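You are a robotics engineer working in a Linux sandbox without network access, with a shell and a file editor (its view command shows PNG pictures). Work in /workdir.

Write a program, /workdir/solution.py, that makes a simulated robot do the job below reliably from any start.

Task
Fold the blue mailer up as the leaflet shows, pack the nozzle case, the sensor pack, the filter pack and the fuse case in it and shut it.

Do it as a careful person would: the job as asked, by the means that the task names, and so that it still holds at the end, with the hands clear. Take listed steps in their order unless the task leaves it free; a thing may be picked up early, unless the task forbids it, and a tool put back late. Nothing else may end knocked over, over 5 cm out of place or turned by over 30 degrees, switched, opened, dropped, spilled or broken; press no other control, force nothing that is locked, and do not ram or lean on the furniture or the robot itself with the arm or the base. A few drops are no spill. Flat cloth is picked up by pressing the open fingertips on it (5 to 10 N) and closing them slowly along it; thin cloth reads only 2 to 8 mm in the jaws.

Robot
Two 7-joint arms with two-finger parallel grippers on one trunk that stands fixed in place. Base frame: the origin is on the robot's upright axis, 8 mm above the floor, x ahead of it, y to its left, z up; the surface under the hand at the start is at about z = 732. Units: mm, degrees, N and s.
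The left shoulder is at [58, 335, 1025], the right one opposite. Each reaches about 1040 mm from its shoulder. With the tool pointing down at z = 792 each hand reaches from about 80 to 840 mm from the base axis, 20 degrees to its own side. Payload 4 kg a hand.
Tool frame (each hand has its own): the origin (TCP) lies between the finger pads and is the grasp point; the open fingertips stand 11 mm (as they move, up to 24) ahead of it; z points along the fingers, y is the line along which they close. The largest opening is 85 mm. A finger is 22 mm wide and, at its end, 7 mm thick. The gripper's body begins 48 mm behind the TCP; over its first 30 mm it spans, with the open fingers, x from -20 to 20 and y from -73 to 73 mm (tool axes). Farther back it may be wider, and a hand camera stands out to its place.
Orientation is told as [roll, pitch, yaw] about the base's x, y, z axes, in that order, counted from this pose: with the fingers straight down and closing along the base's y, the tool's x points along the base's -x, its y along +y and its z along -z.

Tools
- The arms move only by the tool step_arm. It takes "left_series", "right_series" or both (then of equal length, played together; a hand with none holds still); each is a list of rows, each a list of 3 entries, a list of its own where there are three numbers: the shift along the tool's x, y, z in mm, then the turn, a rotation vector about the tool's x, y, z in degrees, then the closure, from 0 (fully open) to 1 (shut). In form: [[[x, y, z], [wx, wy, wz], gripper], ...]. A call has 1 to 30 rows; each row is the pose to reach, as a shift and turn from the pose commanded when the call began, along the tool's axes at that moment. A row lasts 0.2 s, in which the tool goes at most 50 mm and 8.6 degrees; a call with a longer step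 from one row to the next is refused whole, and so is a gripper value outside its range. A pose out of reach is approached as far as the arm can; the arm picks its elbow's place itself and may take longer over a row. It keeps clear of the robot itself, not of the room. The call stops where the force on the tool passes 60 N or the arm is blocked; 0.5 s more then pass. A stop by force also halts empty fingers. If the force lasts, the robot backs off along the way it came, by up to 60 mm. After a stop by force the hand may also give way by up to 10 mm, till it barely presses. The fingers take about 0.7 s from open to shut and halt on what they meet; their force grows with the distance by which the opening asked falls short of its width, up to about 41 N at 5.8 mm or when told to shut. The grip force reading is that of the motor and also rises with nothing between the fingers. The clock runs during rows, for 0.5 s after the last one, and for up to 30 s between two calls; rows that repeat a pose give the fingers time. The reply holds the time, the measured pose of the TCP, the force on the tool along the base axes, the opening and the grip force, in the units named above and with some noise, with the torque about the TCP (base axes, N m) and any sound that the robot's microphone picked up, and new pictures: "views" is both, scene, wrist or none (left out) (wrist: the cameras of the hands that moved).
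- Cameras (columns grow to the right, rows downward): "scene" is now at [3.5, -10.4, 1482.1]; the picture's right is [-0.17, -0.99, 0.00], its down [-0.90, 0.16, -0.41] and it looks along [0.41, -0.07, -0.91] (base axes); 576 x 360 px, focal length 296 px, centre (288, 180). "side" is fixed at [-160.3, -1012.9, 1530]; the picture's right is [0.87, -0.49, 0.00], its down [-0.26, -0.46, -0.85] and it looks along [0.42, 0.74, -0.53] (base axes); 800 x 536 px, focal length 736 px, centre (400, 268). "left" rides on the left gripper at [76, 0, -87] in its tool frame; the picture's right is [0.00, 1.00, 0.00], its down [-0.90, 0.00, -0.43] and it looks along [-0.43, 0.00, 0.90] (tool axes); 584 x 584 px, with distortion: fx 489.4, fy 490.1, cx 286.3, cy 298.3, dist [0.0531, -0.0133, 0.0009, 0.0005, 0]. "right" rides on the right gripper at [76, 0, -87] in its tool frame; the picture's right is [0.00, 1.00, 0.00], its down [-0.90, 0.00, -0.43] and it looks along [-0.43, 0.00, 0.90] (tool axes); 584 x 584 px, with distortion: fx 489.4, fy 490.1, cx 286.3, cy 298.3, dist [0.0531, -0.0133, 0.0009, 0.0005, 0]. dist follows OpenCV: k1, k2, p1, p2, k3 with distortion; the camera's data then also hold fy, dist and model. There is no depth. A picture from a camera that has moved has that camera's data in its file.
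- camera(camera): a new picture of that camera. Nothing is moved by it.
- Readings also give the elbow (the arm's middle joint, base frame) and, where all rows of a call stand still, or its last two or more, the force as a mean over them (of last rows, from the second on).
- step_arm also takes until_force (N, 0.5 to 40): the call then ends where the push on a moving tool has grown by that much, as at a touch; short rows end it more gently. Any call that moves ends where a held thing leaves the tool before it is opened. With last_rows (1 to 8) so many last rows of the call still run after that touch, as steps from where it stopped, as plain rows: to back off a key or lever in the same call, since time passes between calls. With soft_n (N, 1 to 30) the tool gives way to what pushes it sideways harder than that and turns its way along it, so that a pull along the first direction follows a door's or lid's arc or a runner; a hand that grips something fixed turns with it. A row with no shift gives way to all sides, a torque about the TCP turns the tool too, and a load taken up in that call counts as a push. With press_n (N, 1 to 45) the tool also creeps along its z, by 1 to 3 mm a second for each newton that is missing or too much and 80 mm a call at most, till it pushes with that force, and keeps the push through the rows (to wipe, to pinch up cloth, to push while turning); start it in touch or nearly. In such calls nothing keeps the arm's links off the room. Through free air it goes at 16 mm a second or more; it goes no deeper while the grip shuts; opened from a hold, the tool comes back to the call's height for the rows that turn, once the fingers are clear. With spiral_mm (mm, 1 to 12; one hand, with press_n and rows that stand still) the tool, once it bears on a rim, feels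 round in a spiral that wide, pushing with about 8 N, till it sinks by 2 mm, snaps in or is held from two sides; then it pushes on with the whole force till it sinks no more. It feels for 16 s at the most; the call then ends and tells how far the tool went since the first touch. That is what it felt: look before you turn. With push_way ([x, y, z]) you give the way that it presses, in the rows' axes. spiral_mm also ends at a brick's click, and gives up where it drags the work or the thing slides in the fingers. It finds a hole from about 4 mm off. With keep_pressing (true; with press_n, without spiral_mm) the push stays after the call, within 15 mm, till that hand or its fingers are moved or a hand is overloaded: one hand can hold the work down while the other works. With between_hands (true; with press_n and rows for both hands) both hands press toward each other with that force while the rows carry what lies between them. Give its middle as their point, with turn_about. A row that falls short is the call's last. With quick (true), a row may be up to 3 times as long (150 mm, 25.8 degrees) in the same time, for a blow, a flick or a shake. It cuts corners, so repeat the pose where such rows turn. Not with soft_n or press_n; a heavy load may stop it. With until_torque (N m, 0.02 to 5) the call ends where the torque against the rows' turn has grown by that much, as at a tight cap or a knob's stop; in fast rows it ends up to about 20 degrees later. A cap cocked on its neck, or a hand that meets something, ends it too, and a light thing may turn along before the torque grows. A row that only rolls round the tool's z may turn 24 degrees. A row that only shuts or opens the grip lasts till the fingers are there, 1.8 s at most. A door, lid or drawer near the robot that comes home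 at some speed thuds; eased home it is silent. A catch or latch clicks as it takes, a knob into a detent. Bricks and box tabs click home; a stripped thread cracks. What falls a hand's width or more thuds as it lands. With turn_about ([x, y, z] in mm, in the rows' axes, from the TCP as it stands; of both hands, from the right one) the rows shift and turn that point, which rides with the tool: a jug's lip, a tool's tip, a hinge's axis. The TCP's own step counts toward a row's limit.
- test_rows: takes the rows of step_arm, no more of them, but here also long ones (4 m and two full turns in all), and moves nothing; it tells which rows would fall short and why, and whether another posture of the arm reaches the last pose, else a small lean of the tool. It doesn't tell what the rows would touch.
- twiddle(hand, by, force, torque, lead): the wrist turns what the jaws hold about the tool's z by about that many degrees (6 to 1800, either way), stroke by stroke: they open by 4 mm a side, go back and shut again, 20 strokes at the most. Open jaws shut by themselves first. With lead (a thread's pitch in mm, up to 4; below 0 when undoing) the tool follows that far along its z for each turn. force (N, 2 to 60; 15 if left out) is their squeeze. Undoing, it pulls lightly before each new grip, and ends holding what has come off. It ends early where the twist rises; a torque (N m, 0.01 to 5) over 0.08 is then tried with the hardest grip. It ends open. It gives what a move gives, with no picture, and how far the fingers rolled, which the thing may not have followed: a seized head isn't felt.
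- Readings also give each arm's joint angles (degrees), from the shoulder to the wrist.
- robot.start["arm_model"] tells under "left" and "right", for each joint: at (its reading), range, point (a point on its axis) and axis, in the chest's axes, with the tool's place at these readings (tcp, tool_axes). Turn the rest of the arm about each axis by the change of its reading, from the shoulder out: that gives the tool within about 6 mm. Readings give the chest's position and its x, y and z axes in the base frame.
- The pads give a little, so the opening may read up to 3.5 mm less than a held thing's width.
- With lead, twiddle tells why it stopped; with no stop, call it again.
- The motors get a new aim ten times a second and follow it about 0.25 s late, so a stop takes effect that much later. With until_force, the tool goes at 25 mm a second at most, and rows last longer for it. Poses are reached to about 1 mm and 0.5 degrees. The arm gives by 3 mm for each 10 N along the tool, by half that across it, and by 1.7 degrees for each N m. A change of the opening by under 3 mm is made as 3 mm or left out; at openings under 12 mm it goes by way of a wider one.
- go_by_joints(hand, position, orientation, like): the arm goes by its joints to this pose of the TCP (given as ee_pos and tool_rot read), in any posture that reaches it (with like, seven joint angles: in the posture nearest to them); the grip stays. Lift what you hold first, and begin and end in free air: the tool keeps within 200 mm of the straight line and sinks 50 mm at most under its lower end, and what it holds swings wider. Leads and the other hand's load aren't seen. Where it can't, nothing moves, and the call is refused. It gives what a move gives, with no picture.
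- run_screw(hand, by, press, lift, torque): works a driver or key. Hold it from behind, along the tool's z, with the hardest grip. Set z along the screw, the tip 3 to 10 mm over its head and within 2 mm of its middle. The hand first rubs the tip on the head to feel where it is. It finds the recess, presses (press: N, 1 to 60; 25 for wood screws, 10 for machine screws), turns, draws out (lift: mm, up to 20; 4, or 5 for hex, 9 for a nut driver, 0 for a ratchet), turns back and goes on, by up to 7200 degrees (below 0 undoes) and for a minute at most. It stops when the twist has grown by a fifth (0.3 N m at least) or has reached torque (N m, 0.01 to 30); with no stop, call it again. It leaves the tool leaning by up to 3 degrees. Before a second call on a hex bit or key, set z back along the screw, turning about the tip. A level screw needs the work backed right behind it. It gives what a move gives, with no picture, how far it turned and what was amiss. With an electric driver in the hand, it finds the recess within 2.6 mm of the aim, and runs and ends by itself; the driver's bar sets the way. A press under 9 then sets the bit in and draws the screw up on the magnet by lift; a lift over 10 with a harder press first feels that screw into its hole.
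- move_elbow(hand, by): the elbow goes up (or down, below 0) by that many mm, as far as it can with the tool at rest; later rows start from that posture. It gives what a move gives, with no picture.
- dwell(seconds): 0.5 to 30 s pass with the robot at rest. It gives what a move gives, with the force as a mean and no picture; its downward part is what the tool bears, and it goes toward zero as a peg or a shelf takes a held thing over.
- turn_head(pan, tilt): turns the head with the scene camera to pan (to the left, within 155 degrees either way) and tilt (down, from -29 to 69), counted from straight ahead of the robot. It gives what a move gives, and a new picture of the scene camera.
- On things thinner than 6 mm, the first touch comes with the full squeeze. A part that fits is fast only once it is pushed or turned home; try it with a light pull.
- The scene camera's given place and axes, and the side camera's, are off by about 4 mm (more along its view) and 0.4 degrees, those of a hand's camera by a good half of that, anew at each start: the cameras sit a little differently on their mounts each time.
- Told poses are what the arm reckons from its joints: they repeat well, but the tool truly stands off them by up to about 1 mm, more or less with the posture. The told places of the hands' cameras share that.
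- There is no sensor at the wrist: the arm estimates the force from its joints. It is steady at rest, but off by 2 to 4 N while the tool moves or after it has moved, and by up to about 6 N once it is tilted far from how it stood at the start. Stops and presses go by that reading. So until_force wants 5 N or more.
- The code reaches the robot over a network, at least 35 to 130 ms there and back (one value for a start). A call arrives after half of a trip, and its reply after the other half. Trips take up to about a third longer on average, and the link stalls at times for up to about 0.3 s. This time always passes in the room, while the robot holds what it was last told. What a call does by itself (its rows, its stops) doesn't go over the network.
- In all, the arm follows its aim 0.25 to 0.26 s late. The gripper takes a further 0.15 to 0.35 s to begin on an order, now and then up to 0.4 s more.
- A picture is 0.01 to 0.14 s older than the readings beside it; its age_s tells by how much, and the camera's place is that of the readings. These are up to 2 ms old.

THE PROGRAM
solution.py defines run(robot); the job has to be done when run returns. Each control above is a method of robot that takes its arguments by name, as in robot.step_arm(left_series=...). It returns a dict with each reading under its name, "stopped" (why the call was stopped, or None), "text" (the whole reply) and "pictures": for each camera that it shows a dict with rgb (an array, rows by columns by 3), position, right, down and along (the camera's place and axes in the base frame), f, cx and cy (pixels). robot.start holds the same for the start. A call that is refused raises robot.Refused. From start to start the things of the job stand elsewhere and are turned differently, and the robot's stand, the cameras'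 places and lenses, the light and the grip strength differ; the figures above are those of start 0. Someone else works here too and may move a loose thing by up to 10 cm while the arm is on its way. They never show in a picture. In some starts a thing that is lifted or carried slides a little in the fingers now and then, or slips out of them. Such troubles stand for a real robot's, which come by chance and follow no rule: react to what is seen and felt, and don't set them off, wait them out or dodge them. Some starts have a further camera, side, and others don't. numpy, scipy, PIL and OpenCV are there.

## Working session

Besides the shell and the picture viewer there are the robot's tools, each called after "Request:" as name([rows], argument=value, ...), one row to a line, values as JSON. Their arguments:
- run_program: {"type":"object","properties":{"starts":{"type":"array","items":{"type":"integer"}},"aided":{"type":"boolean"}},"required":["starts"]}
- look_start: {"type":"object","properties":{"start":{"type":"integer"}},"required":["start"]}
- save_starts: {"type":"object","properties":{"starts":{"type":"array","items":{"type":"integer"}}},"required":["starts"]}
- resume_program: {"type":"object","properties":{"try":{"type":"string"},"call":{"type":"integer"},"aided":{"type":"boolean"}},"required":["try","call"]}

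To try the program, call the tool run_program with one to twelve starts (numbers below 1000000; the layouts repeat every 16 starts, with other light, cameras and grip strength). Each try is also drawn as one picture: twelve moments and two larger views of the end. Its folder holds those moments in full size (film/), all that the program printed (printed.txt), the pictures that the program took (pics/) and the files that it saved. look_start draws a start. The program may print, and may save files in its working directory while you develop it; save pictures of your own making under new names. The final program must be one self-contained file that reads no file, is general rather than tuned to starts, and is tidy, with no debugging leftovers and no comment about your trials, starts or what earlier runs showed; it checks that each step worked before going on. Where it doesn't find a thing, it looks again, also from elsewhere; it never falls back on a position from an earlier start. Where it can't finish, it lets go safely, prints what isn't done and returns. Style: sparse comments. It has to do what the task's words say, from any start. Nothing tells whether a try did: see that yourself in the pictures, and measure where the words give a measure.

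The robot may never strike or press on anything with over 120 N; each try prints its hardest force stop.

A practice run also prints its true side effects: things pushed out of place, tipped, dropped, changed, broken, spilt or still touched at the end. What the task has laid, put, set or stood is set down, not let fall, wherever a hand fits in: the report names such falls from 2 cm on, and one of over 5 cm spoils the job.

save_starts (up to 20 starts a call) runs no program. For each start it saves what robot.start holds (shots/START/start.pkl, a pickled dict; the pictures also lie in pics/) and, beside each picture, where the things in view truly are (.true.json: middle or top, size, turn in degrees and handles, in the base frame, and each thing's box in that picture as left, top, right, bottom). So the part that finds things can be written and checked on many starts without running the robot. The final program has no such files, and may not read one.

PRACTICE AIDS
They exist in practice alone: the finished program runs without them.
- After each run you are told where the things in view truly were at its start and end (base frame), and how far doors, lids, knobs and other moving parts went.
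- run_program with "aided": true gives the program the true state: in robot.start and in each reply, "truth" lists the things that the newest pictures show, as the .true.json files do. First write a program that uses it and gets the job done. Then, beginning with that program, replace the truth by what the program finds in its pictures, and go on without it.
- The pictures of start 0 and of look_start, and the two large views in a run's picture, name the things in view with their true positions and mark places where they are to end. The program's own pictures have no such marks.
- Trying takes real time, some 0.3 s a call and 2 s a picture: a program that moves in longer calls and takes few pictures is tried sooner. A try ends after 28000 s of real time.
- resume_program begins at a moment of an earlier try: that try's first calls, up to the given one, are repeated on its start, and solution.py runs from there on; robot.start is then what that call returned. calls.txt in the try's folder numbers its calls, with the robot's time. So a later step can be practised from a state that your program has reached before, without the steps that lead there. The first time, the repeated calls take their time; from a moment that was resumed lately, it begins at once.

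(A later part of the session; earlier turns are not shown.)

```bash
cd /workdir && ls && cat b.sh && cat l5.sh && wc -l p[1-9]*.py && ls keep && ls runs | tail -15
```

```text
__pycache__
b.sh
c1.py
c2.py
cfg.json
cl2.py
clash.py
dbg.py
dev.py
drops.json
ds.py
e1.py
e10.py
e2.py
e3.py
e4.py
e5.py
e6.py
e7.py
e8.py
e9.py
ed.py
ev_lab.py
ev_scene.py
exp.py
fold.py
keep
l2.sh
l3.sh
l4.sh
l5.sh
lg.sh
lib.py
lint.py
mk.sh
model.py
mont.py
o16.py
off.py
p1_arms.py
p2_model.py
p3_vision.py
p4_job.py
p5_sides.py
p6_lid.py
p7_packing.py
p9_run.py
pics
probe.py
r.py
r_lid.py
r_roll.py
runs
shots
sm.sh
solution.py
start0
t.py
t1.py
t2.py
t3.py
t5.py
t6.py
tm.py
tm2.py
tm3.py
tm4.py
tr.py
tv.py
v
vis.py
#!/bin/bash
# usage: b.sh [stop] [resume checkpoint]
cd /workdir; echo "{\"stop\": ${1:-99}, \"resume\": \"$2\", \"shift\": ${3:-0}}" > cfg.json
cat p[1-9]*.py dev.py > solution.py; python3 -m py_compile solution.py
#!/bin/bash
# usage: l5.sh run from count
grep -v "joints\|LOOK\|stand_by\|withdraw" runs/$1*/log.txt | sed -E 's/ [A-Za-z]+=-?[0-9]+//g' | cut -c1-120 | tail -n +${2:-1} | head -${3:-50}
  177 p1_arms.py
  125 p2_model.py
  346 p3_vision.py
  545 p4_job.py
  167 p5_sides.py
  135 p6_lid.py
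  145 p7_packing.py
   48 p9_run.py
 1688 total
c12
exp_drop.py
exp_jam.py
exp_out.py
p1_arms.py
p2_model.py
p3_vision.py
p4_job.py
p5_pinch.py
p5_sides.py
p5_twohand.py
p6_lid.py
p9_run.py
pre_tidy
solution_081.py
solution_091.py
solution_tablefix.py
095_start125
095_start126
095_start127
095_start128
095_start129
095_start130
095_start131
095_start132
095_start133
095_start134
095_start135
102_start15
103_start15
104_start15
105_start15
```

```bash
cd /workdir && cat p7_packing.py
```

```text
class Packing(Lid):
    """Fills the box, and takes out again what has fallen into it."""

    def footprint(self, name):
        return np.array([self.frame.local(corner)[:2] for corner in self.packs[name].corners()])

    def look_inside(self, hand, name):
        """Looks into the box, and tells whether this pack lies in it."""
        self.travel(hand, self.frame.put(OVERLOOK))
        self.move(hand, [OVERLOOK] * 2)
        self.look()
        view, wanted = self.views[hand], self.packed | {name}
        seen = self.packs_in(view, wanted)
        self.packs.update(seen)
        for unseen in sorted(wanted - seen.keys(), key=list(PACKS).index):
            if pack := fallen_pack(view, self.state, unseen, seen.values()):
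                seen[unseen] = pack
        self.packs[name] = seen.get(name, self.packs[name])
        return name in seen and over_base(self.state, seen[name])

    def rake(self, hand, start, end):
        """Draws a pack along inside the held box, under fingertips that follow it down as it settles."""
        start, other = np.clip(start, (-75, -33), (75, 25)), OTHER[hand]
        touch = Pose([*start, 54], grip_axes(-90, 0, -8), 0)
        self.hold_box(other)
        self.move(hand, [touch.raised(30)] * 4 + [touch])
        way = [self.frame.put(touch.moved(vec(*(end - start), 0) * max(t, 0))) for t in np.linspace(-1, 1, 30)]
        self.last = self.robot.step_arm(**{hand + '_series': [self.row(hand, pose) for pose in way]}, press_n=7,
                                        push_way=(-way[0].R[2]).tolist())
        self.aim[hand] = self.measured(hand, 0)
        self.move(hand, [self.at(hand).raised(70)], 100)
        self.settle(hand)
        self.release_box(other)
        self.travel(other, self.station(other))

    def fish_out(self, name):
        """Rakes a fallen pack onto the free part of the floor, grips it above its neighbours and sets it aside."""
        hand, free = self.hand_for(name), np.clip(SPOTS[name][0], (-30, -20), (0, -5))
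        for i in range(4):
            if not self.look_inside(hand, name):
                return
            middle, width = self.footprint(name).mean(0), np.ptp(self.footprint(name)[:, 0])
            if i == 3 or (np.abs(middle - free) < (6, 12)).all():
                break
            self.rake(hand, middle, free)
        jaws = Pose([*middle, 13.5], OVERLOOK.R, min(width + 8, 85))
        self.move(hand, [jaws.raised(65)] * 3)
        self.move(hand, [jaws], 40)
        for w in np.arange(jaws.w - 6, 8, -3.2):
            self.move(hand, [jaws.opened(w)] * 2)
            if self.holds(hand):
                self.carrier = hand
                return self.set_aside(name, self.aim[hand])
        raise Setback(f'the fingers have missed the {name} in the box')

    def pick(self, name):
        if len(self.locked) == 2 and over_base(self.state, self.packs[name], 40):
            self.fish_out(name)
        return super().pick(name)

    def spread_packs(self, hand):
        """Parts the two end packs with the backs of the fingers, to leave room for those in the middle."""
        middle = Pose([*BOX_MIDDLE, 9], OVERLOOK.R, 0)
        self.travel(hand, self.frame.put(OVERLOOK))
        self.approach(hand, middle.raised(70))
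        self.move(hand, [middle.raised(70)] * 3 + [middle])
        self.move(hand, [middle.opened(w) for w in (20, 30, 38, 46, 52, 58, 58, 58, 58, 45, 45)]
                  + [middle.opened(45).raised(70)])

    def slide(self, hand, name):
        """How far a held pack sits off the middle of the pads, as its label tells."""
        jaws = self.measured(hand)
        seen = labelled_packs(self.views[hand], self.state, jaws.tip[2] - GRIP_HEIGHT - 1)
        return min([(doubt, (pack.origin - jaws.tip) @ jaws.R[:, 0]) for doubt, found, pack in seen
                    if found == name and np.linalg.norm(pack.origin - jaws.tip) < 22], default=(0, 0))[1]

    def pick_squarely(self, name):
        """Grips a pack as it is to go into the box, setting it down elsewhere first if it lies awkwardly."""
        for _ in range(3):
            hand, grip = self.pick(name)
            if -grip.R[2, 2] > cosd(2) and abs(grip.w - self.packs[name].size[1 - SPOTS[name][1]]) < 5:
                return hand, grip
            self.set_aside(name, grip)
        raise Setback(f'the {name} cannot be gripped squarely')

    def lower_in(self, name, hand, width):
        """Carries the held pack over the side wall and down to its spot."""
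        x, y = SPOTS[name][0]

        def through(*points):
            return [self.frame.put(Pose(point, OVERLOOK.R, width)) for point in points]

        self.look_again()
        short = min(y, CLEAR_OF_LID)
        self.carry(name, self.way_out(hand) + self.lane(hand, x) + through((x, short, HIGH_LANE)), 200)
        self.look_again()
        slide, z = self.slide(hand, name), CARD + GRIP_HEIGHT + 0.3
        self.carry(name, through((x, short + slide, HIGH_LANE), (x, short + slide, HIGH_LANE - 40),
                                 (x, y + slide, z + 22), (x, y + slide, z + 8)), 100)
        self.carry(name, through((x, y + slide, z)), 25)
        if self.frame.get(self.measured(hand)).tip[2] > z + 12:
            raise Setback(f'something lies under the {name}')

    def put_in(self, name):
        (x, y), lengthwise = SPOTS[name]
        hand, grip = self.pick_squarely(name)
        try:
            self.lower_in(name, hand, grip.w)
        except Setback:
            if self.carrier:
                self.set_aside(name, grip)
            # A pack that has slipped out just above its spot lies where it should.
            if np.linalg.norm(self.at(hand).tip - (x, y, 0)) > 40:
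                raise
        self.carrier, free = None, self.at(hand).opened(grip.w + 8)
        above = free.moved(vec(0, min(CLEAR_OF_LID - y, 0), HIGH_LANE - free.tip[2]))
        self.move(hand, [free] * 4 + [free.raised(max(31 - free.tip[2], 0)), above], 100)
        yaw = self.state['yaw'] + 90 * (not lengthwise)
        self.packs[name] = Pack(self.frame.at(x, y, CARD / 2), yaw, self.packs[name].size)
        if self.packed | {name} == {other for other in SPOTS if not SPOTS[other][1]}:
            self.spread_packs(hand)
        if self.look_inside(hand, name):
            self.packed.add(name)
        self.move(hand, [Pose([160 * SIDE[hand], -40, 200], OVERLOOK.R, 85)])

    def lies_well(self, name):
        """Whether a pack is in the box and leaves room for the other packs, the wings and the flap."""
        corners, spot = self.footprint(name), vec(*SPOTS[name][0])
        inwards = (spot - corners.mean(0)) @ np.sign(spot - BOX_MIDDLE)
        return inwards < 8 and (corners > (-85, -48)).all() and (corners < (85, 58)).all()

    def missing(self, last):
        names = list(PACKS)
        return [name for name in names[:names.index(last) + 1] if name not in self.packed]

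    def pack(self, name):
        if missing := self.missing(name):
            self.put_in(missing[0])

    def is_packed(self, name):
        self.inspect()
        self.packed = set(filter(self.lies_well, self.packed))
        return not self.missing(name)
```

```bash
cd /workdir && cat p4_job.py
```

```text
HOME_POSTURE = [-35, 20, -25, 100, 10, 62, 0]
ROUGH_TABLE_HEIGHT = 735.
NEAR_REACH, FAR_REACH = 272, 700
# Heights of the fingertips: on a pack, carrying it over other packs, over the walls, and clear of the lid.
GRIP_HEIGHT, LOW_LANE, HIGH_LANE, CRUISE = 6, 30, 78, 230
BESIDE, CLEAR_OF_LID = 200, 4
OVERLOOK = Pose([0, -20, 110], grip_axes(-90), 85)
BLANK_MIDDLE = 55
# Where a hand looks for packs: how far ahead and aside, the bearing of its camera and its lean.
LOOKOUTS = ((540, 240, -90, -22), (400, 250, 90, 0), (560, 280, 90, 0), (540, 240, 90, -22), (460, 460, 90, 0))


class Bench(Arms):
    """The arms at work on the mailer: what is known of it, and moves in its frame."""

    def __init__(self, robot):
        super().__init__(robot)
        self.state = {**dict.fromkeys(PANELS, 0.), 'x': 0., 'y': 0., 'z': ROUGH_TABLE_HEIGHT, 'yaw': 0.}
        self.casts, self.views, self.packs, self.folds = {}, {}, {}, {}
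        self.locked, self.packed = set(), set()
        self.backdrop = np.False_
        self.top = self.taken = self.goal = self.facing = self.front_hand = None

    @property
    def frame(self):
        return mailer_frame(self.state)

    def believe(self, place):
        self.state.update(x=place.origin[0], y=place.origin[1], yaw=place.yaw)

    def at(self, hand):
        return self.frame.get(self.aim[hand])

    def move(self, hand, poses, speed=200):
        self.go({hand: [self.frame.put(pose) for pose in poses]}, speed)

    def obstacles(self, but=None):
        raised = [corners for corners in panel_corners(self.state) if corners[:, 2].max() > self.state['z'] + 8]
        return raised + [pack.corners() for name, pack in self.packs.items() if name != but]

    def travel(self, hand, pose):
        """Goes straight to a pose, or over the top of the mailer where that is in the way."""
        now, obstacles = self.aim[hand], self.obstacles()
        if all(clearance(now.towards(pose, t, hand), obstacles) > 2 for t in np.linspace(0.05, 1, 20)):
            self.go({hand: [pose]})
        else:
            self.go({hand: [end.raised(self.state['z'] + CRUISE - end.tip[2]) for end in (now, pose)] + [pose]})

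    def view(self, camera):
        picture = self.robot.camera(camera=camera)['pictures'][camera]
        cast = self.casts.setdefault(camera, colour_cast(camera, picture['rgb']))
        hands = {hand: self.measured(hand) for hand in HANDS}
        self.views[camera] = View(camera, picture, cast, hands, np.False_ if camera in HANDS else self.backdrop)
        return self.views[camera]

    def look(self, *searches):
        """Finds the mailer anew. Each search names creases that may have changed, with angles to try."""
        views = [self.view(camera) for camera in ('scene', *HANDS)]
        found = [fitted(views, self.state, searches)]
        # The erected box looks much the same from behind.
        yaws = self.state['yaw'] + (np.arange(-75, 76, 5) if len(self.locked) == 2 else np.arange(-180, 180, 5))
        reshaped = [{**self.state, name: angle}
                    for choices in searches for name, angles in choices.items() for angle in angles[::4]]
        for limit, guesses in ((0.02, [self.state]), (0.1, reshaped)):
            if min(misfit(views[0], state) for state in found) > limit:
                found += [fitted(views, best_place(views[0], guess, yaws), searches) for guess in guesses]
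        self.state = max(found, key=lambda state: support(views, state) + 200 * (state is found[0]))

    def look_again(self):
        before = self.frame
        self.look()
        if np.abs(rectangle(self.frame, 200, 110) - rectangle(before, 200, 110)).max() > 8:
            raise Setback('the mailer has moved')

    def approach(self, hand, pose):
        """Comes to a pose above the work and makes sure that the mailer still lies there."""
        self.move(hand, [pose])
        if misfit(self.view('scene'), self.state) > 0.04:
            self.look_again()

    def packs_in(self, view, wanted=()):
        def possible(point):
            in_reach = min(stretch(hand, point) for hand in HANDS) < FAR_REACH + 150
            return ROOM.read(self.top & ~self.taken, point) and in_reach and not view.on_hand(point + 16 * Z)

        return find_packs(view, self.state, possible, wanted)

    def inspect(self, *searches):
        """Looks the mailer and the table over with both hands out of the way."""
        self.stand_by()
        self.look(*searches)
        scene = self.views['scene']
        if misfit(scene, self.state) > 0.15:
            raise Setback('the mailer does not look as expected')
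        for name, pack in self.packs_in(scene).items():
            known = self.packs.setdefault(name, pack)
            gone = sampled(scene.table, scene.project(known.at(0, 0, 16), self.state)[None, None])[0, 0]
            if gone and np.linalg.norm(pack.origin - known.origin) < 130:
                self.packs[name] = pack

    def go_home(self, hand):
        self.last = self.robot.go_by_joints(hand=hand, position=[400, -470 * SIDE[hand], 990], orientation=[0, 0, 180],
                                            like=HOME_POSTURE)
        self.aim[hand] = self.measured(hand, self.aim[hand].w)

    def station(self, hand):
        """Above the mailer on the hand's own side, with its camera looking at it."""
        side = SIDE[hand]
        middle = vec(np.clip(self.state['x'] - 10, 370, 560), np.clip(self.frame.at(0, BLANK_MIDDLE, 0)[1], -130, 130),
                     self.state['z'])
        return Pose(middle + vec(0, -160 * side, CRUISE), grip_axes(-80 * side, 0, -8 * side), 85)

    def stand_by(self):
        """Takes the hands to their stations, and rights an arm whose wrist or elbow has swung over."""
        self.go({hand: [self.station(hand)] for hand in HANDS})
        for hand in HANDS:
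            if np.abs(np.subtract(self.last[hand + '_joint angles'], HOME_POSTURE)[:6]).max() > 70:
                self.go({hand: [self.aim[hand].moved(vec(0, -250 * SIDE[hand], 20))]})
                self.go_home(hand)
                self.go({hand: [self.station(hand)]})
            self.settle(hand)

    def holds(self, hand):
        return self.last[hand + '_grip_width'] > self.aim[hand].w + 1.4

    def lower_pack(self, hand):
        aim = self.aim[hand]
        rows = [self.row(hand, aim.raised(z)) for z in np.linspace(0, self.state['z'] + GRIP_HEIGHT - aim.tip[2], 10)]
        self.last = self.robot.step_arm(**{hand + '_series': rows}, until_force=8)
        self.aim[hand], self.carrier = self.measured(hand, aim.w), None

    def withdraw(self):
        """Lets go of whatever the hands hold or press, and draws them up."""
        if self.carrier:
            self.lower_pack(self.carrier)
        for hand in sorted(HANDS, key=lambda hand: -self.aim[hand].tip[2]):
            width = min(self.measured(hand).w + 16, 85) if self.holds(hand) else self.aim[hand].w
            for _ in range(3):
                free = self.measured(hand).opened(width)
                rise = np.clip(self.state['z'] + CRUISE - free.tip[2], 0, 110)
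                with suppress(Setback, self.robot.Refused):
                    self.go({hand: [free] * 4 + [free.moved((Z - free.R[:, 2]) * rise / 2)]}, 80)
                    break

    def feel(self, hand, pose):
        """Lets the fingertips down on the surface at pose, and tells how high they then stand."""
        self.move(hand, [pose.raised(6)])
        for depth in (4, 7, 10):
            self.move(hand, [pose.raised(-depth)], 25)
            height = self.frame.local(self.measured(hand, pose.w).tip)[2]
            if height > pose.tip[2] - depth + 1.8:
                return height
        raise Setback('the fingers feel no surface')

    def press(self, poses, force):
        """Presses the fingertips of one or both hands down; the poses are those of the first touch."""
        self.go({hand: [self.frame.put(pose.raised(5))] for hand, pose in poses.items()})
        free = {hand: self.load(hand) for hand in poses}
        depth = dict.fromkeys(poses, 0.4 * force)
        for _ in range(4):
            self.go({hand: [self.frame.put(pose.raised(-depth[hand]))] for hand, pose in poses.items()}, 30)
            missing = {hand: force + free[hand] - self.load(hand) for hand in poses}
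            if max(missing.values()) < 4:
                return
            depth = {hand: depth[hand] + min(6, 0.4 * missing[hand]) for hand in poses}
        raise Setback('the fingers find nothing to press on')

    def hold(self, hand, pose, force=38):
        self.approach(hand, pose.raised(80))
        self.press({hand: pose}, force)
        self.look_again()


class Handling(Bench):
    """Finds, grips and carries the packs."""

    def sight(self, camera, name):
        seen = self.packs_in(self.view(camera), [name])
        self.packs.update(seen)
        return name in seen

    def hand_for(self, name):
        return 'left' if self.packs[name].origin[1] > 0 else 'right'

    def search(self, name, first='left'):
        """Looks for a pack round the mailer, in it and over both ends of the table."""
        self.stand_by()
        self.look()
        for hand in (first, OTHER[first]):
            side, station = SIDE[hand], self.station(hand)
            outward = [Pose([x, -y * side, self.state['z'] + 270], grip_axes(bearing * side, lean), 85)
                       for x, y, bearing, lean in LOOKOUTS]
            inside = [self.frame.put(OVERLOOK)] if len(self.locked) == 2 else []
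            for pose in [station] + inside + outward:
                self.travel(hand, pose)
                if self.sight(hand, name):
                    return self.travel(hand, station)
            self.travel(hand, station)
        if not self.sight('scene', name):
            raise Setback(f'the {name} is nowhere to be seen')

    def relocate(self, name, hand, near):
        self.travel(hand, near.raised(self.state['z'] + CRUISE - near.tip[2]).opened(85))
        if not self.sight(hand, name):
            self.search(name, hand)

    def grasp(self, name):
        """Open jaws round a pack, if they fit then as it is to be packed, and its width between them."""
        pack, hand, obstacles = self.packs[name], self.hand_for(name), self.obstacles(but=name)
        side, leaflet = SIDE[hand], np.minimum(ROOM.distances(self.taken), 50)
        away = pack.origin[:2] - SHOULDER * (1, -side)
        reach = np.linalg.norm(away)
        lean = np.interp(reach, [NEAR_REACH - 135, NEAR_REACH, FAR_REACH, FAR_REACH + 135], [-27, 0, 0, 30])
        # The wrist cannot turn its camera through the bearing of its own shoulder.
        shoulder = np.degrees(np.arctan2(away[1] * side, -away[0])) % 360
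        for lengthwise, gap in itertools.product((SPOTS[name][1], not SPOTS[name][1]), (16, 7)):
            turns = wrapped(-side * pack.yaw + 90 * lengthwise + 45, 180) - 45 + vec(0, -180, 180)
            width = pack.size[1 - lengthwise]
            poses = [Pose(pack.at(0, 0, GRIP_HEIGHT - CARD / 2), grip_axes(-side * b), min(width + gap, 85))
                     for b in turns if max(shoulder - 340, -205) < b < min(shoulder - 25, 140)]
            for pose in sorted(poses, key=lambda pose: -ROOM.read(leaflet, pose.tip + 80 * pose.R[:, 0])):
                pose = pose.turned(pose.tip, vec(away[1], -away[0], 0) / reach, lean)
                if min(clearance(pose.raised(z), obstacles) for z in (0, 50, 100)) > 2.5:
                    return pose, width
        return None

    def pull_clear(self, name):
        """Draws a hemmed-in pack away from its neighbours with a fingertip."""
        pack, hand, obstacles = self.packs[name], self.hand_for(name), self.obstacles(but=name)
        away = (pack.origin - edge_points(obstacles)) * (1, 1, 0)
        away = (away / (np.linalg.norm(away, axis=1, keepdims=True) + 5) ** 5).sum(0)
        away *= 40 / np.linalg.norm(away)
        bearings = (90, 0, -90) if abs(pack.origin[1]) > 200 else (180, 90, 0, -90)
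        touches = [Pose(pack.at(0, 0, pack.size[2]) + away / 8, grip_axes(b * SIDE[hand]), 0) for b in bearings]
        touch = max(touches, key=lambda pose: min(clearance(pose.raised(z), obstacles) for z in (0, 80)))
        self.relocate(name, hand, touch)
        if np.linalg.norm(self.packs[name].origin - pack.origin) > 6 or not clearance(touch, obstacles):
            return
        self.go({hand: [touch.raised(80), touch.raised(8)]}, 80)
        self.press({hand: self.frame.get(touch)}, 10)
        self.go({hand: [self.aim[hand].moved(away)]}, 30)
        self.go({hand: [self.aim[hand].raised(90)]})
        self.packs[name] = Pack(pack.origin + 0.8 * away, pack.yaw, pack.size)
        self.go({hand: [self.aim[hand].opened(85)] * 4})
        self.look()
        self.sight(hand, name)

    def pick(self, name):
        """Comes down on a pack in stages, looking again at each, and grips it."""
        height, hand = 100, self.hand_for(name)
        for _ in range(10):
            if hand != self.hand_for(name):
                self.travel(hand, self.station(hand))
            before, hand, grasp = self.packs[name], self.hand_for(name), self.grasp(name)
            if grasp is None:
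                self.pull_clear(name)
                height = 100
                continue
            wide, width = grasp
            if not height:
                break
            self.travel(hand, wide.raised(height).opened(85) if height == 100 else wide.raised(height))
            if not self.sight(hand, name):
                self.relocate(name, hand, wide)
            moved = np.linalg.norm(self.packs[name].origin - before.origin)
            height = 100 if moved > 25 else 0 if height < 100 and moved < 6 else 35
        else:
            raise Setback(f'the fingers cannot get at the {name}')
        self.travel(hand, wide.raised(25))
        self.go({hand: [wide.raised(25)] * 2 + [wide]}, 80)
        self.go({hand: [wide.opened(width - 3)] * 4})
        if not self.holds(hand) or abs(self.measured(hand).w - width) > 3:
            raise Setback(f'the fingers have missed the {name}')
        self.packed.discard(name)
        self.carrier = hand
        return hand, self.aim[hand]

    def carry(self, name, poses, speed=150):
        hand, pack = self.carrier, self.packs[name]
        try:
            self.go({hand: poses}, speed)
        finally:
            self.packs[name] = Pack([*self.aim[hand].tip[:2], self.state['z']], pack.yaw, pack.size)
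            if not self.holds(hand):
                self.carrier = None
        if not self.carrier:
            raise Setback(f'the {name} has slipped out of the fingers')

    def lane(self, hand, x):
        """Leads a held pack from beside the box to above it, passing in front of the wing."""
        beside = BESIDE * SIDE[hand]
        return [self.frame.put(Pose([along, OVERLOOK.tip[1], height], OVERLOOK.R, self.aim[hand].w))
                for along, height in ((beside, LOW_LANE), (beside, HIGH_LANE), (x, HIGH_LANE))]

    def way_out(self, hand):
        """Leads a held pack to just above the open table, over the mailer's walls if need be."""
        now, (x, y, _) = self.aim[hand], self.at(hand).tip
        low = now.raised(self.state['z'] + LOW_LANE - now.tip[2])
        if not self.state['front'] or abs(now.tip[1] - self.state['y']) > BESIDE - 5:
            return [low]
        if self.locked and abs(y) < 57:
            above = Pose(self.frame.at(x, min(y, CLEAR_OF_LID), HIGH_LANE), now.R, now.w)
            return [max(low, now, key=lambda pose: pose.tip[2]), above] + self.lane(hand, x)[::-1]
        beside = low.moved(Y * (self.state['y'] - BESIDE * SIDE[hand] - now.tip[1]))
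        return [low.raised(HIGH_LANE - LOW_LANE), beside.raised(HIGH_LANE - LOW_LANE), beside]


class Setup(Handling):
    """Finds everything, makes room and brings the mailer to where both hands can fold it."""

    def survey(self):
        self.backdrop = np.False_
        for hand in HANDS:
            self.go_home(hand)
        for pan, tilt in ((0, 58), (25, 58), (-25, 58), (0, 45)):
            self.robot.turn_head(pan=pan, tilt=tilt)
            view = self.view('scene')
            rough = best_place(view, self.state, range(0, 360, 6))
            self.state = refined([view], rough, {'x': 20, 'y': 20, 'z': 12, 'yaw': 6})
            if misfit(view, self.state) < 0.06:
                break
        else:
            raise Setback('the flat mailer is not in sight')
        mailer = ndimage.binary_dilation(filled(view.card.shape, view.outlines(self.state)), iterations=5)
        self.backdrop = ndimage.binary_dilation(view.card & ~mailer, iterations=3)
        self.calibrate(view)
        self.top, self.taken = table_map(view, self.state)
        self.packs = self.packs_in(view)
        self.inspect()
        for name in PACKS:
            if name not in self.packs:
                self.search(name)
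        self.plan_places()

    def calibrate(self, scene):
        """Learns how the cameras sit from views of the blank, and the table's height by touch."""
        views, middle = [scene], np.clip(self.frame.at(0, BLANK_MIDDLE, 0), (400, -110, 0), (530, 110, 2000))
        for bearing, offset in ((-170, (-110, 120, 230)), (0, (60, 120, 230)), (90, (0, 140, 270))):
            self.go({hand: [Pose(middle + offset * vec(1, -side, 1), grip_axes(-bearing * side), 85)]
                     for hand, side in SIDE.items()})
            self.wait(0.5)
            views += [self.view(hand) for hand in HANDS]
        mounts = {(view.camera, i): (4 if i < 3 else 0.4) * (0.55 if view.camera in HANDS else 1)
                  for view in views for i in range(6)}
        loose, unfixed = {**mounts, 'x': 20, 'y': 20, 'yaw': 5}, dict.fromkeys(mounts, 0.)
        state = refined(views, {**self.state, **unfixed}, {**loose, 'z': 12})
        if max(misfit(view, state) for view in views) > 0.04:
            raise Setback('the views of the blank disagree')
        self.state, heights = state, []
        for hand, pose in self.drag_poses(0).items():
            self.approach(hand, pose.raised(40))
            heights.append(self.feel(hand, pose) - CARD)
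            self.approach(hand, pose.raised(40))
        self.state = refined(views, {**state, **unfixed, 'z': state['z'] + max(heights)}, loose)

    def plan_places(self):
        """Where the mailer is to lie: sideways on for its long walls, then with its lid to the back."""
        x, y = ROOM.grid[..., 0], ROOM.grid[..., 1]
        edge = x[self.top & (np.abs(y) < 10)].min()
        leaflet = x[self.taken & (np.abs(y) < 330) & (x > edge + 250)].min(initial=2000)
        yaw = 0 if abs(wrapped(self.state['yaw'])) < 90 else 180
        self.goal = Frame([max(min(460, leaflet - 255), edge + 125), -BLANK_MIDDLE * cosd(yaw), self.state['z']], yaw)
        self.facing = Frame([max(min(445, leaflet - 240), edge + 90), 0, self.state['z']], -90)
        self.front_hand = 'left' if yaw else 'right'

    def at_goal(self, place):
        shift = self.goal.origin - place.origin
        return -14 < shift[0] < 32 and abs(shift[1]) < 35 and abs(wrapped(self.goal.yaw - place.yaw)) < 8

    def stroke(self, place, lost=0):
        """The blank's places along the next drag, away from the leaflet first; lost is the fingers' slip."""
        now, goal = (Frame(frame.at(0, BLANK_MIDDLE, 0), frame.yaw) for frame in (place, self.goal))
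        if goal.origin[0] < now.origin[0] - 20:
            goal = Frame([goal.origin[0], *now.origin[1:]], now.yaw)
        elif abs(wrapped(goal.yaw - now.yaw)) > 50:
            goal = now.towards(goal, 0.5)
        length = np.linalg.norm(rectangle(goal, 130, 130) - rectangle(now, 130, 130), axis=1).mean()
        middles = [now.towards(goal, t) for t in np.linspace(0, 1 + lost / length + lost / 100, 9)]
        return [Frame(middle.at(0, -BLANK_MIDDLE, 0), middle.yaw) for middle in middles]

    def drag_poses(self, angle):
        middle = Frame(self.frame.at(0, BLANK_MIDDLE, 0), angle)
        return {hand: self.frame.get(middle.put(Pose([0, -92 * side, CARD], grip_axes(-70 * side), 85)))
                for hand, side in SIDE.items()}

    def drag_blank(self):
        places = self.stroke(self.frame, 10)
        poses = self.drag_poses((places[0].yaw - places[-1].yaw) / 2)
        self.go({hand: [self.frame.put(pose.raised(40))] for hand, pose in poses.items()})
        self.approach('left', poses['left'].raised(40))
        self.press(poses, 15)
        self.go({hand: [place.put(self.at(hand)) for place in places[1:]] for hand in HANDS}, 30)
        self.go({hand: [self.aim[hand].raised(40)] for hand in HANDS}, 100)
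        self.believe(self.stroke(self.frame)[-1])

    def lead_mailer(self):
        """Takes the mailer by its front wall and slides it to its place."""
        hand, start = self.front_hand, self.frame
        grip = Pose([0, -56.5, 28], grip_axes(90 - 90 * SIDE[hand]), 0)
        self.approach(hand, grip.opened(34).raised(70))
        self.move(hand, [grip.opened(w) for w in (34, 24, 18, 14, 10, 6, 0, 0, 0)], 100)
        if not self.holds(hand):
            raise Setback('the fingers have missed the front wall')
        self.go({hand: [start.towards(self.goal, t).put(grip.raised(0.5)) for t in np.linspace(0.1, 1, 10)]}, 80)
        self.believe(self.goal)
        self.move(hand, [grip.opened(34)] * 4 + [grip.opened(34).raised(80)], 100)

    def work_area(self):
        """The part of the table that the mailer and the hands folding it have yet to sweep over."""
        places = [self.frame]
        while not self.at_goal(places[-1]):
            places += self.stroke(places[-1])
        places += [places[-1].towards(self.facing, t) for t in np.linspace(0, 1, 9)]
        flat = {**dict.fromkeys(PANELS, 0.), 'z': 0}
        return ROOM.cover([corners for place in places for corners in panel_corners(
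            {**flat, 'x': place.origin[0], 'y': place.origin[1], 'yaw': place.yaw})])

    def set_aside(self, name, grip):
        """Sets the held pack down on the nearest free spot that is easy to reach."""
        hand, others = self.carrier, [self.packs[other].corners() for other in self.packs.keys() - {name}]
        margins = [ROOM.distances(self.work_area()) - 85, ROOM.distances(ROOM.cover(others)) - 75,
                   3 * (ROOM.distances(~self.top) - 60), ROOM.distances(self.taken) - 130,
                   170 - np.abs(stretch(hand, ROOM.grid) - 470), 230 - np.abs(ROOM.grid[..., 1] + 300 * SIDE[hand])]
        cost = np.linalg.norm(ROOM.grid - grip.tip[:2], axis=2) - 30 * np.minimum(margins, 0).sum(0)
        spot, bearing = ROOM.grid.reshape(-1, 2)[cost.argmin()], grip.angles(hand)[2]
        R = turn(Z, np.clip(bearing, -105, 105) - bearing) @ grip.R
        down = Pose([*spot, self.state['z'] + GRIP_HEIGHT + 1], R, grip.w)
        self.carry(name, self.way_out(hand) + [down.raised(LOW_LANE - GRIP_HEIGHT), down], 100)
        self.carrier, free = None, down.opened(min(down.w + 18, 85))
        self.go({hand: [free] * 4 + [free.raised(25), down.raised(110).opened(85)]})
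        self.sight(hand, name)

    def make_room(self):
        """Sets aside one pack that is in the way; false if there is none."""
        room = ROOM.distances(self.work_area())
        for name in sorted(self.packs.keys() - self.packed, key=lambda name: -abs(self.packs[name].origin[1])):
            if min(ROOM.read(room, corner) for corner in self.packs[name].corners()) < 32:
                hand, grip = self.pick(name)
                self.set_aside(name, grip)
                self.travel(hand, self.station(hand))
                return True
        return False

    def arrange(self):
        """Brings the mailer to its place with room round it, unless its lid already overhangs the front wall."""
        for _ in range(15):
            if len(self.locked) == 2 and (self.at_goal(self.frame) or self.state['lid'] > -5):
                return
            if not self.make_room():
                if self.at_goal(self.frame):
                    return
                if self.state['front'] > 62:
                    self.lead_mailer()
                else:
                    self.drag_blank()
            self.inspect()
        raise Setback('the mailer does not come to its place')


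class Walls(Setup):
    """Raises the long walls. The card springs back, so each crease is folded well past its angle."""

    def pry(self, hand, crease, length, squeeze, top):
        """Bears on the edge of a flat panel and lifts it by friction, till a finger fits under it."""
        def edge(inset, z):
            reach = np.sqrt(length ** 2 - z ** 2) - inset
            return crease.finger(crease.point * (1, 1, 0) + reach * crease.out + Z * z * (1 - inset / length), 90)

        self.move(hand, [edge(-7, 0).raised(70)])
        floor = self.feel(hand, edge(-7, 0))
        rises = [z for z in (-1.5, -1.5, -1, 0, 1, 2, 3.5, 6, 9, 14, 20, 27, 35, 45, 60, 80) if z < top] + [top] * 7
        way = [edge(0, -1.5), edge(squeeze / 2, -1.5)] + [edge(squeeze, z) for z in rises]
        self.move(hand, [pose.raised(floor) for pose in way], 100)
        self.move(hand, [edge(0, top * 0.7), edge(-10, 0).raised(top / 2), edge(-10, 3)], 150)

    def next_fold(self, name, first, wanted):
        """How far to fold a crease, from how far it sprang back the last time."""
        if name in self.folds and self.state[name] > wanted - 30:
            self.folds[name] = min(self.folds[name] + (wanted - self.state[name]) / 0.65, 170)
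        else:
            self.folds[name] = first
        return self.folds[name]

    def raise_front(self):
        hand, rest = self.front_hand, self.state['front']
        x = -35 * SIDE[hand]
        crease, fold = Crease([x, -56.5, 1.3], -Y), self.next_fold('front', 149, 85)

        def push(angle):
            slope = np.interp(angle, [15, 45, 70, 120], [90, 65, 62, 72])
            if angle > 62:
                return crease.finger(crease.face(angle, 45), slope)
            edge = crease.face(angle, np.interp(angle, [15, 45], [54, 57]))
            return crease.finger(edge - 13.5 * crease.along(slope), slope)

        self.hold(OTHER[hand], Pose([x, 25, 7.5], grip_axes(90, 0, 25), 85))
        if rest < 15:
            self.pry(hand, crease, 57, 10, 35)
        else:
            self.move(hand, [push(15).moved(vec(0, -12, 70))])
        self.move(hand, [push(15).moved(-9 * Y)] + [push(a) for a in (15, 15, 17, *np.arange(20, fold, 5), fold)], 80)
        self.wait(5)
        self.move(hand, [push(a) for a in np.arange(fold - 10, 64, -15)] + [push(65).moved(vec(0, -30, 70))], 150)
        self.move(OTHER[hand], [self.at(OTHER[hand]).raised(90)])

    def front_is_up(self):
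        self.inspect({'front': range(0, 110, 4)})
        return self.state['front'] > 78

    def raise_back(self):
        """The lid meets the holding hand on the way, which sets it back out of the way of later steps."""
        hand, rest = OTHER[self.front_hand], self.state['back']
        crease, fold = Crease([0, 56.5, 1.3], Y), self.next_fold('back', 158, 83)

        def wedge(angle):
            slope = np.interp(angle, [6, 20, 45], [80, 50, 45])
            return crease.finger(crease.face(angle, np.interp(angle, [6, 40, 75], [215, 213, 208]))
                                 - np.interp(angle, [6, 20], [14, 20]) * crease.along(slope), slope)

        def push(angle):
            return crease.finger(crease.face(angle, 52), 45)

        self.hold(OTHER[hand], Pose([0, -9, 7], grip_axes(-90, 0, -22), 85))
        if rest < 40:
            if rest < 8:
                self.pry(hand, crease, 217, 6, 105)
            else:
                self.move(hand, [wedge(6).moved(vec(0, 20, 150)), wedge(6).moved(20 * Y)])
            self.move(hand, [wedge(a) for a in range(6, 79, 4)], 150)
        else:
            self.move(hand, [push(40).moved(vec(0, 200, 130)), push(40).moved(vec(0, 90, 10)), push(40)])
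        self.move(hand, [push(78)], 100)
        self.move(hand, [push(a) for a in (*np.arange(80, fold, 5), fold)], 80)
        self.wait(5)
        self.move(hand, [push(a) for a in np.arange(fold - 20, 64, -15)]
                  + [push(65).moved(vec(0, 70, 30)), push(65).moved(vec(0, 170, 130))], 150)
        self.move(OTHER[hand], [self.at(OTHER[hand]).raised(100)])

    def back_is_up(self):
        self.inspect({'back': range(0, 100, 6), 'lid': range(-42, 13, 6)}, *({ear: range(-54, 1, 6)} for ear in EARS))
        if self.state['back'] > 75:
            self.goal = self.facing
        return self.goal.yaw == self.facing.yaw
```

```bash
cd /workdir && cat p9_run.py p1_arms.py; cat exp.py; cat drops.json
```

```text
class Job(Packing):
    def steps(self):
        """Each step: what it is for, its moves, and the check that tells whether they worked."""
        def each(text, act, check, things):
            return [(text.format(thing), partial(act, thing), partial(check, thing)) for thing in things]

        return [('find the mailer and the packs', self.survey, lambda: self.goal is not None),
                ('raise the front wall', self.raise_front, self.front_is_up),
                ('raise the back wall', self.raise_back, self.back_is_up),
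                *each('turn the {} ears in', self.fold_ears, self.ears_are_in, HANDS),
                *each('lock the {} side', self.fold_side, self.side_is_locked, HANDS),
                *each('bend the {} wing', self.bend_wing, self.wing_is_bent, HANDS),
                ('bend the flap', self.bend_flap, self.flap_is_bent),
                *each('pack the {}', self.pack, self.is_packed, PACKS),
                ('shut the lid', self.shut, self.is_shut)]

    def guarded(self, action):
        try:
            return action()
        except (Setback, self.robot.Refused, ValueError, cv2.error) as trouble:
            print('Setback:', trouble)
            self.withdraw()
            return False

    def attempt(self, act, check):
        def arranged_act():
            if self.goal:
                self.arrange()
            act()

        for _ in range(8):
            self.guarded(arranged_act)
            if self.guarded(check):
                return True
        return False


def run(robot):
    job = Job(robot)
    steps = job.steps()
    for i, (_, act, check) in enumerate(steps):
        if not job.attempt(act, check):
            job.withdraw()
            print('Not done:', ', '.join(what for what, _, _ in steps[i:]))
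            return
    print('The mailer is folded, packed and shut.')
"""Folds the blue mailer, packs the four spares in it and shuts it."""
import itertools
import re
from contextlib import suppress
from functools import partial

import cv2
import numpy as np
from scipy import ndimage, optimize
from scipy.spatial import cKDTree
from scipy.spatial.transform import Rotation

HANDS = ('left', 'right')
OTHER = {'left': 'right', 'right': 'left'}
SIDE = {'left': -1, 'right': 1}
X, Y, Z = np.eye(3)
DOWN = np.diag([-1., 1., -1.])
LOWEST_BEARING = {'left': -215, 'right': -145}
SHOULDER = np.array([58., 335.])


class Setback(Exception):
    """A step did not go as planned."""


def vec(*a):
    return np.array(a, float)


def cosd(a):
    return np.cos(np.radians(a))


def sind(a):
    return np.sin(np.radians(a))


def wrapped(a, period=360):
    return (a + period / 2) % period - period / 2


def turn(axis, degrees=1):
    return cv2.Rodrigues(np.radians(degrees) * np.asarray(axis, float))[0]


def grip_axes(camera_bearing, lean_x=0, lean_y=0):
    """Fingers down, the camera at the given bearing, then the wrist leant towards +x and +y."""
    return turn(X, -lean_y) @ turn(Y, lean_x) @ turn(Z, camera_bearing - 180) @ DOWN


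def stretch(hand, points):
    return np.linalg.norm(np.asarray(points)[..., :2] - SHOULDER * (1, -SIDE[hand]), axis=-1)


def tip_ahead(width):
    return np.sqrt(57.5 ** 2 - (width / 2 - 5.7) ** 2) - 33.2


class Pose:
    """A hand: the point between its fingertips, its axes and its opening."""

    def __init__(self, tip, R, w):
        self.tip, self.R, self.w = np.array(tip, float), R, float(w)

    @property
    def tcp(self):
        return self.tip - tip_ahead(self.w) * self.R[:, 2]

    def moved(self, shift):
        return Pose(self.tip + shift, self.R, self.w)

    def raised(self, dz):
        return self.moved(Z * dz)

    def opened(self, w):
        return Pose(self.tip, self.R, w)

    def turned(self, point, axis, degrees):
        T = turn(axis, degrees)
        return Pose(point + T @ (self.tip - point), T @ self.R, self.w)

    def angles(self, hand):
        """The lean as a level rotation vector, and the camera's bearing within the wrist's range."""
        z = self.R[:, 2]
        lean = np.cross(-Z, z)
        lean *= np.degrees(np.arccos(np.clip(-z[2], -1, 1))) / max(np.linalg.norm(lean), 1e-9)
        x = turn(-lean) @ self.R[:, 0]
        low = LOWEST_BEARING[hand]
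        return vec(lean[0], lean[1], (np.degrees(np.arctan2(x[1], x[0])) - low) % 360 + low)

    def towards(self, other, t, hand):
        a = self.angles(hand) * (1 - t) + other.angles(hand) * t
        return Pose(self.tip + (other.tip - self.tip) * t, turn([a[0], a[1], 0]) @ grip_axes(a[2]),
                    self.w + (other.w - self.w) * t)


class Frame:
    def __init__(self, origin, yaw):
        self.origin, self.yaw, self.R = np.array(origin, float), yaw, turn(Z, yaw)

    def at(self, *point):
        return self.origin + self.R @ vec(*point)

    def local(self, point):
        return self.R.T @ (point - self.origin)

    def put(self, pose):
        return Pose(self.at(*pose.tip), self.R @ pose.R, pose.w)

    def get(self, pose):
        return Pose(self.local(pose.tip), self.R.T @ pose.R, pose.w)

    def towards(self, other, t):
        return Frame(self.origin + (other.origin - self.origin) * t, self.yaw + wrapped(other.yaw - self.yaw) * t)


class Arms:
    """Moves the hands through poses and keeps track of what they were last told."""

    def __init__(self, robot):
        self.robot, self.last, self.clicks, self.carrier = robot, robot.start, 0, None
        self.aim = {hand: self.measured(hand) for hand in HANDS}

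    def measured(self, hand, w=None):
        R = Rotation.from_euler('xyz', self.last[hand + '_tool_rot'], degrees=True).as_matrix() @ DOWN
        w = np.clip(self.last[hand + '_grip_width'], 0, 85) if w is None else w
        return Pose(np.array(self.last[hand + '_ee_pos']) + tip_ahead(w) * R[:, 2], R, w)

    def load(self, hand):
        return self.last[hand + '_wrist_force'][2]

    def wait(self, seconds):
        self.last = self.robot.dwell(seconds=seconds)

    def settle(self, hand):
        """In free air a hand stands where it was told to, which tells its aim after a stop."""
        there = self.measured(hand, self.aim[hand].w)
        if np.linalg.norm(there.tip - self.aim[hand].tip) > 2.5 or np.abs(there.R - self.aim[hand].R).max() > 0.02:
            self.aim[hand] = there

    def row(self, hand, pose):
        aim = self.aim[hand]
        return [(aim.R.T @ (pose.tcp - aim.tcp)).tolist(),
                Rotation.from_matrix(aim.R.T @ pose.R).as_rotvec(degrees=True).tolist(),
                float(np.clip(1 - pose.w / 85, 0, 1))]

    def play(self, paths):
        for i in range(0, len(next(iter(paths.values()))), 30):
            part = {hand: path[i:i + 30] for hand, path in paths.items()}
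            self.last = self.robot.step_arm(**{hand + '_series': [self.row(hand, pose) for pose in path]
                                               for hand, path in part.items()})
            self.clicks += self.last['text'].count('click')
            self.aim.update({hand: path[-1] for hand, path in part.items()})
            stopped = self.last['stopped']
            if stopped or 'short by' in self.last['text']:
                self.aim.update({hand: self.measured(hand, self.aim[hand].w) for hand in (HANDS if stopped else part)})
                # Card that the fingers only pressed on also counts as a held thing.
                let_go = re.search(r'row (\d+).*left the tool', self.last['text'])
                if let_go and not self.carrier:
                    return self.go({hand: path[i + int(let_go[1]):] or path[-1:] for hand, path in paths.items()})
                miss = max(np.linalg.norm(self.aim[hand].tip - path[-1].tip) for hand, path in part.items())
                if stopped or miss > 8:
                    raise Setback(stopped or 'a pose is out of reach')

    def go(self, ways, speed=200):
        """Takes one or both hands through lists of poses, in step with each other."""
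        ways = {hand: [self.aim[hand]] + way for hand, way in ways.items()}
        paths = {hand: [] for hand in ways}
        for k in range(1, max(map(len, ways.values()))):
            legs = {hand: (way[min(k, len(way)) - 1], way[min(k, len(way) - 1)]) for hand, way in ways.items()}
            rows = int(np.ceil(max(max(np.linalg.norm(b.tip - a.tip) / min(36, speed * 0.2),
                                       np.linalg.norm(b.tcp - a.tcp) / 42,
                                       np.linalg.norm(b.angles(hand) - a.angles(hand)) / 7.5, 1)
                                   for hand, (a, b) in legs.items()) - 1e-6))
            for hand, (a, b) in legs.items():
                paths[hand] += [a.towards(b, (i + 1) / rows, hand) for i in range(rows)]
        self.play(paths)
plans=json.load(open('/workdir/drops.json')); drops=plans.pop(0); json.dump(plans,open('/workdir/drops.json','w'))
log('DROPS',drops)
real=s.lower_in
def lower_in(name,hand,width):
    if name in drops:
        x=drops.pop(name)*SIDE[hand]
        s.carry(name,s.way_out(hand)+s.lane(hand,x),200)
        s.carrier=None
        s.go({hand:[s.aim[hand].opened(width+7)]*4+s.lane(hand,x-30*SIDE[hand])[-1:]})
        s.packs[name]=Pack([*s.aim[hand].tip[:2],s.state['z']],s.packs[name].yaw,s.packs[name].size)
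        s.view(hand); t=s.robot.T[name]
        print('dropped',name,I(s.frame.local(vec(*t['centre']))),'tilt',t['tilt'],'yaw %d'%wrapped(t['yaw']-s.frame.yaw,180))
        raise Setback('staged slip')
    real(name,hand,width)
s.lower_in=lower_in
real_search=s.search; cnt=[0]
def search(*a):
    cnt[0]+=1
    if cnt[0]>4: raise RuntimeError('too many searches')
    return real_search(*a)
s.search=search
for n in PACKS:
    if n not in s.packed and not s.attempt(partial(s.pack,n),partial(s.is_packed,n)): print('FAILED',n); break
else: print('shut',s.attempt(s.shut,s.is_shut))
[]
```

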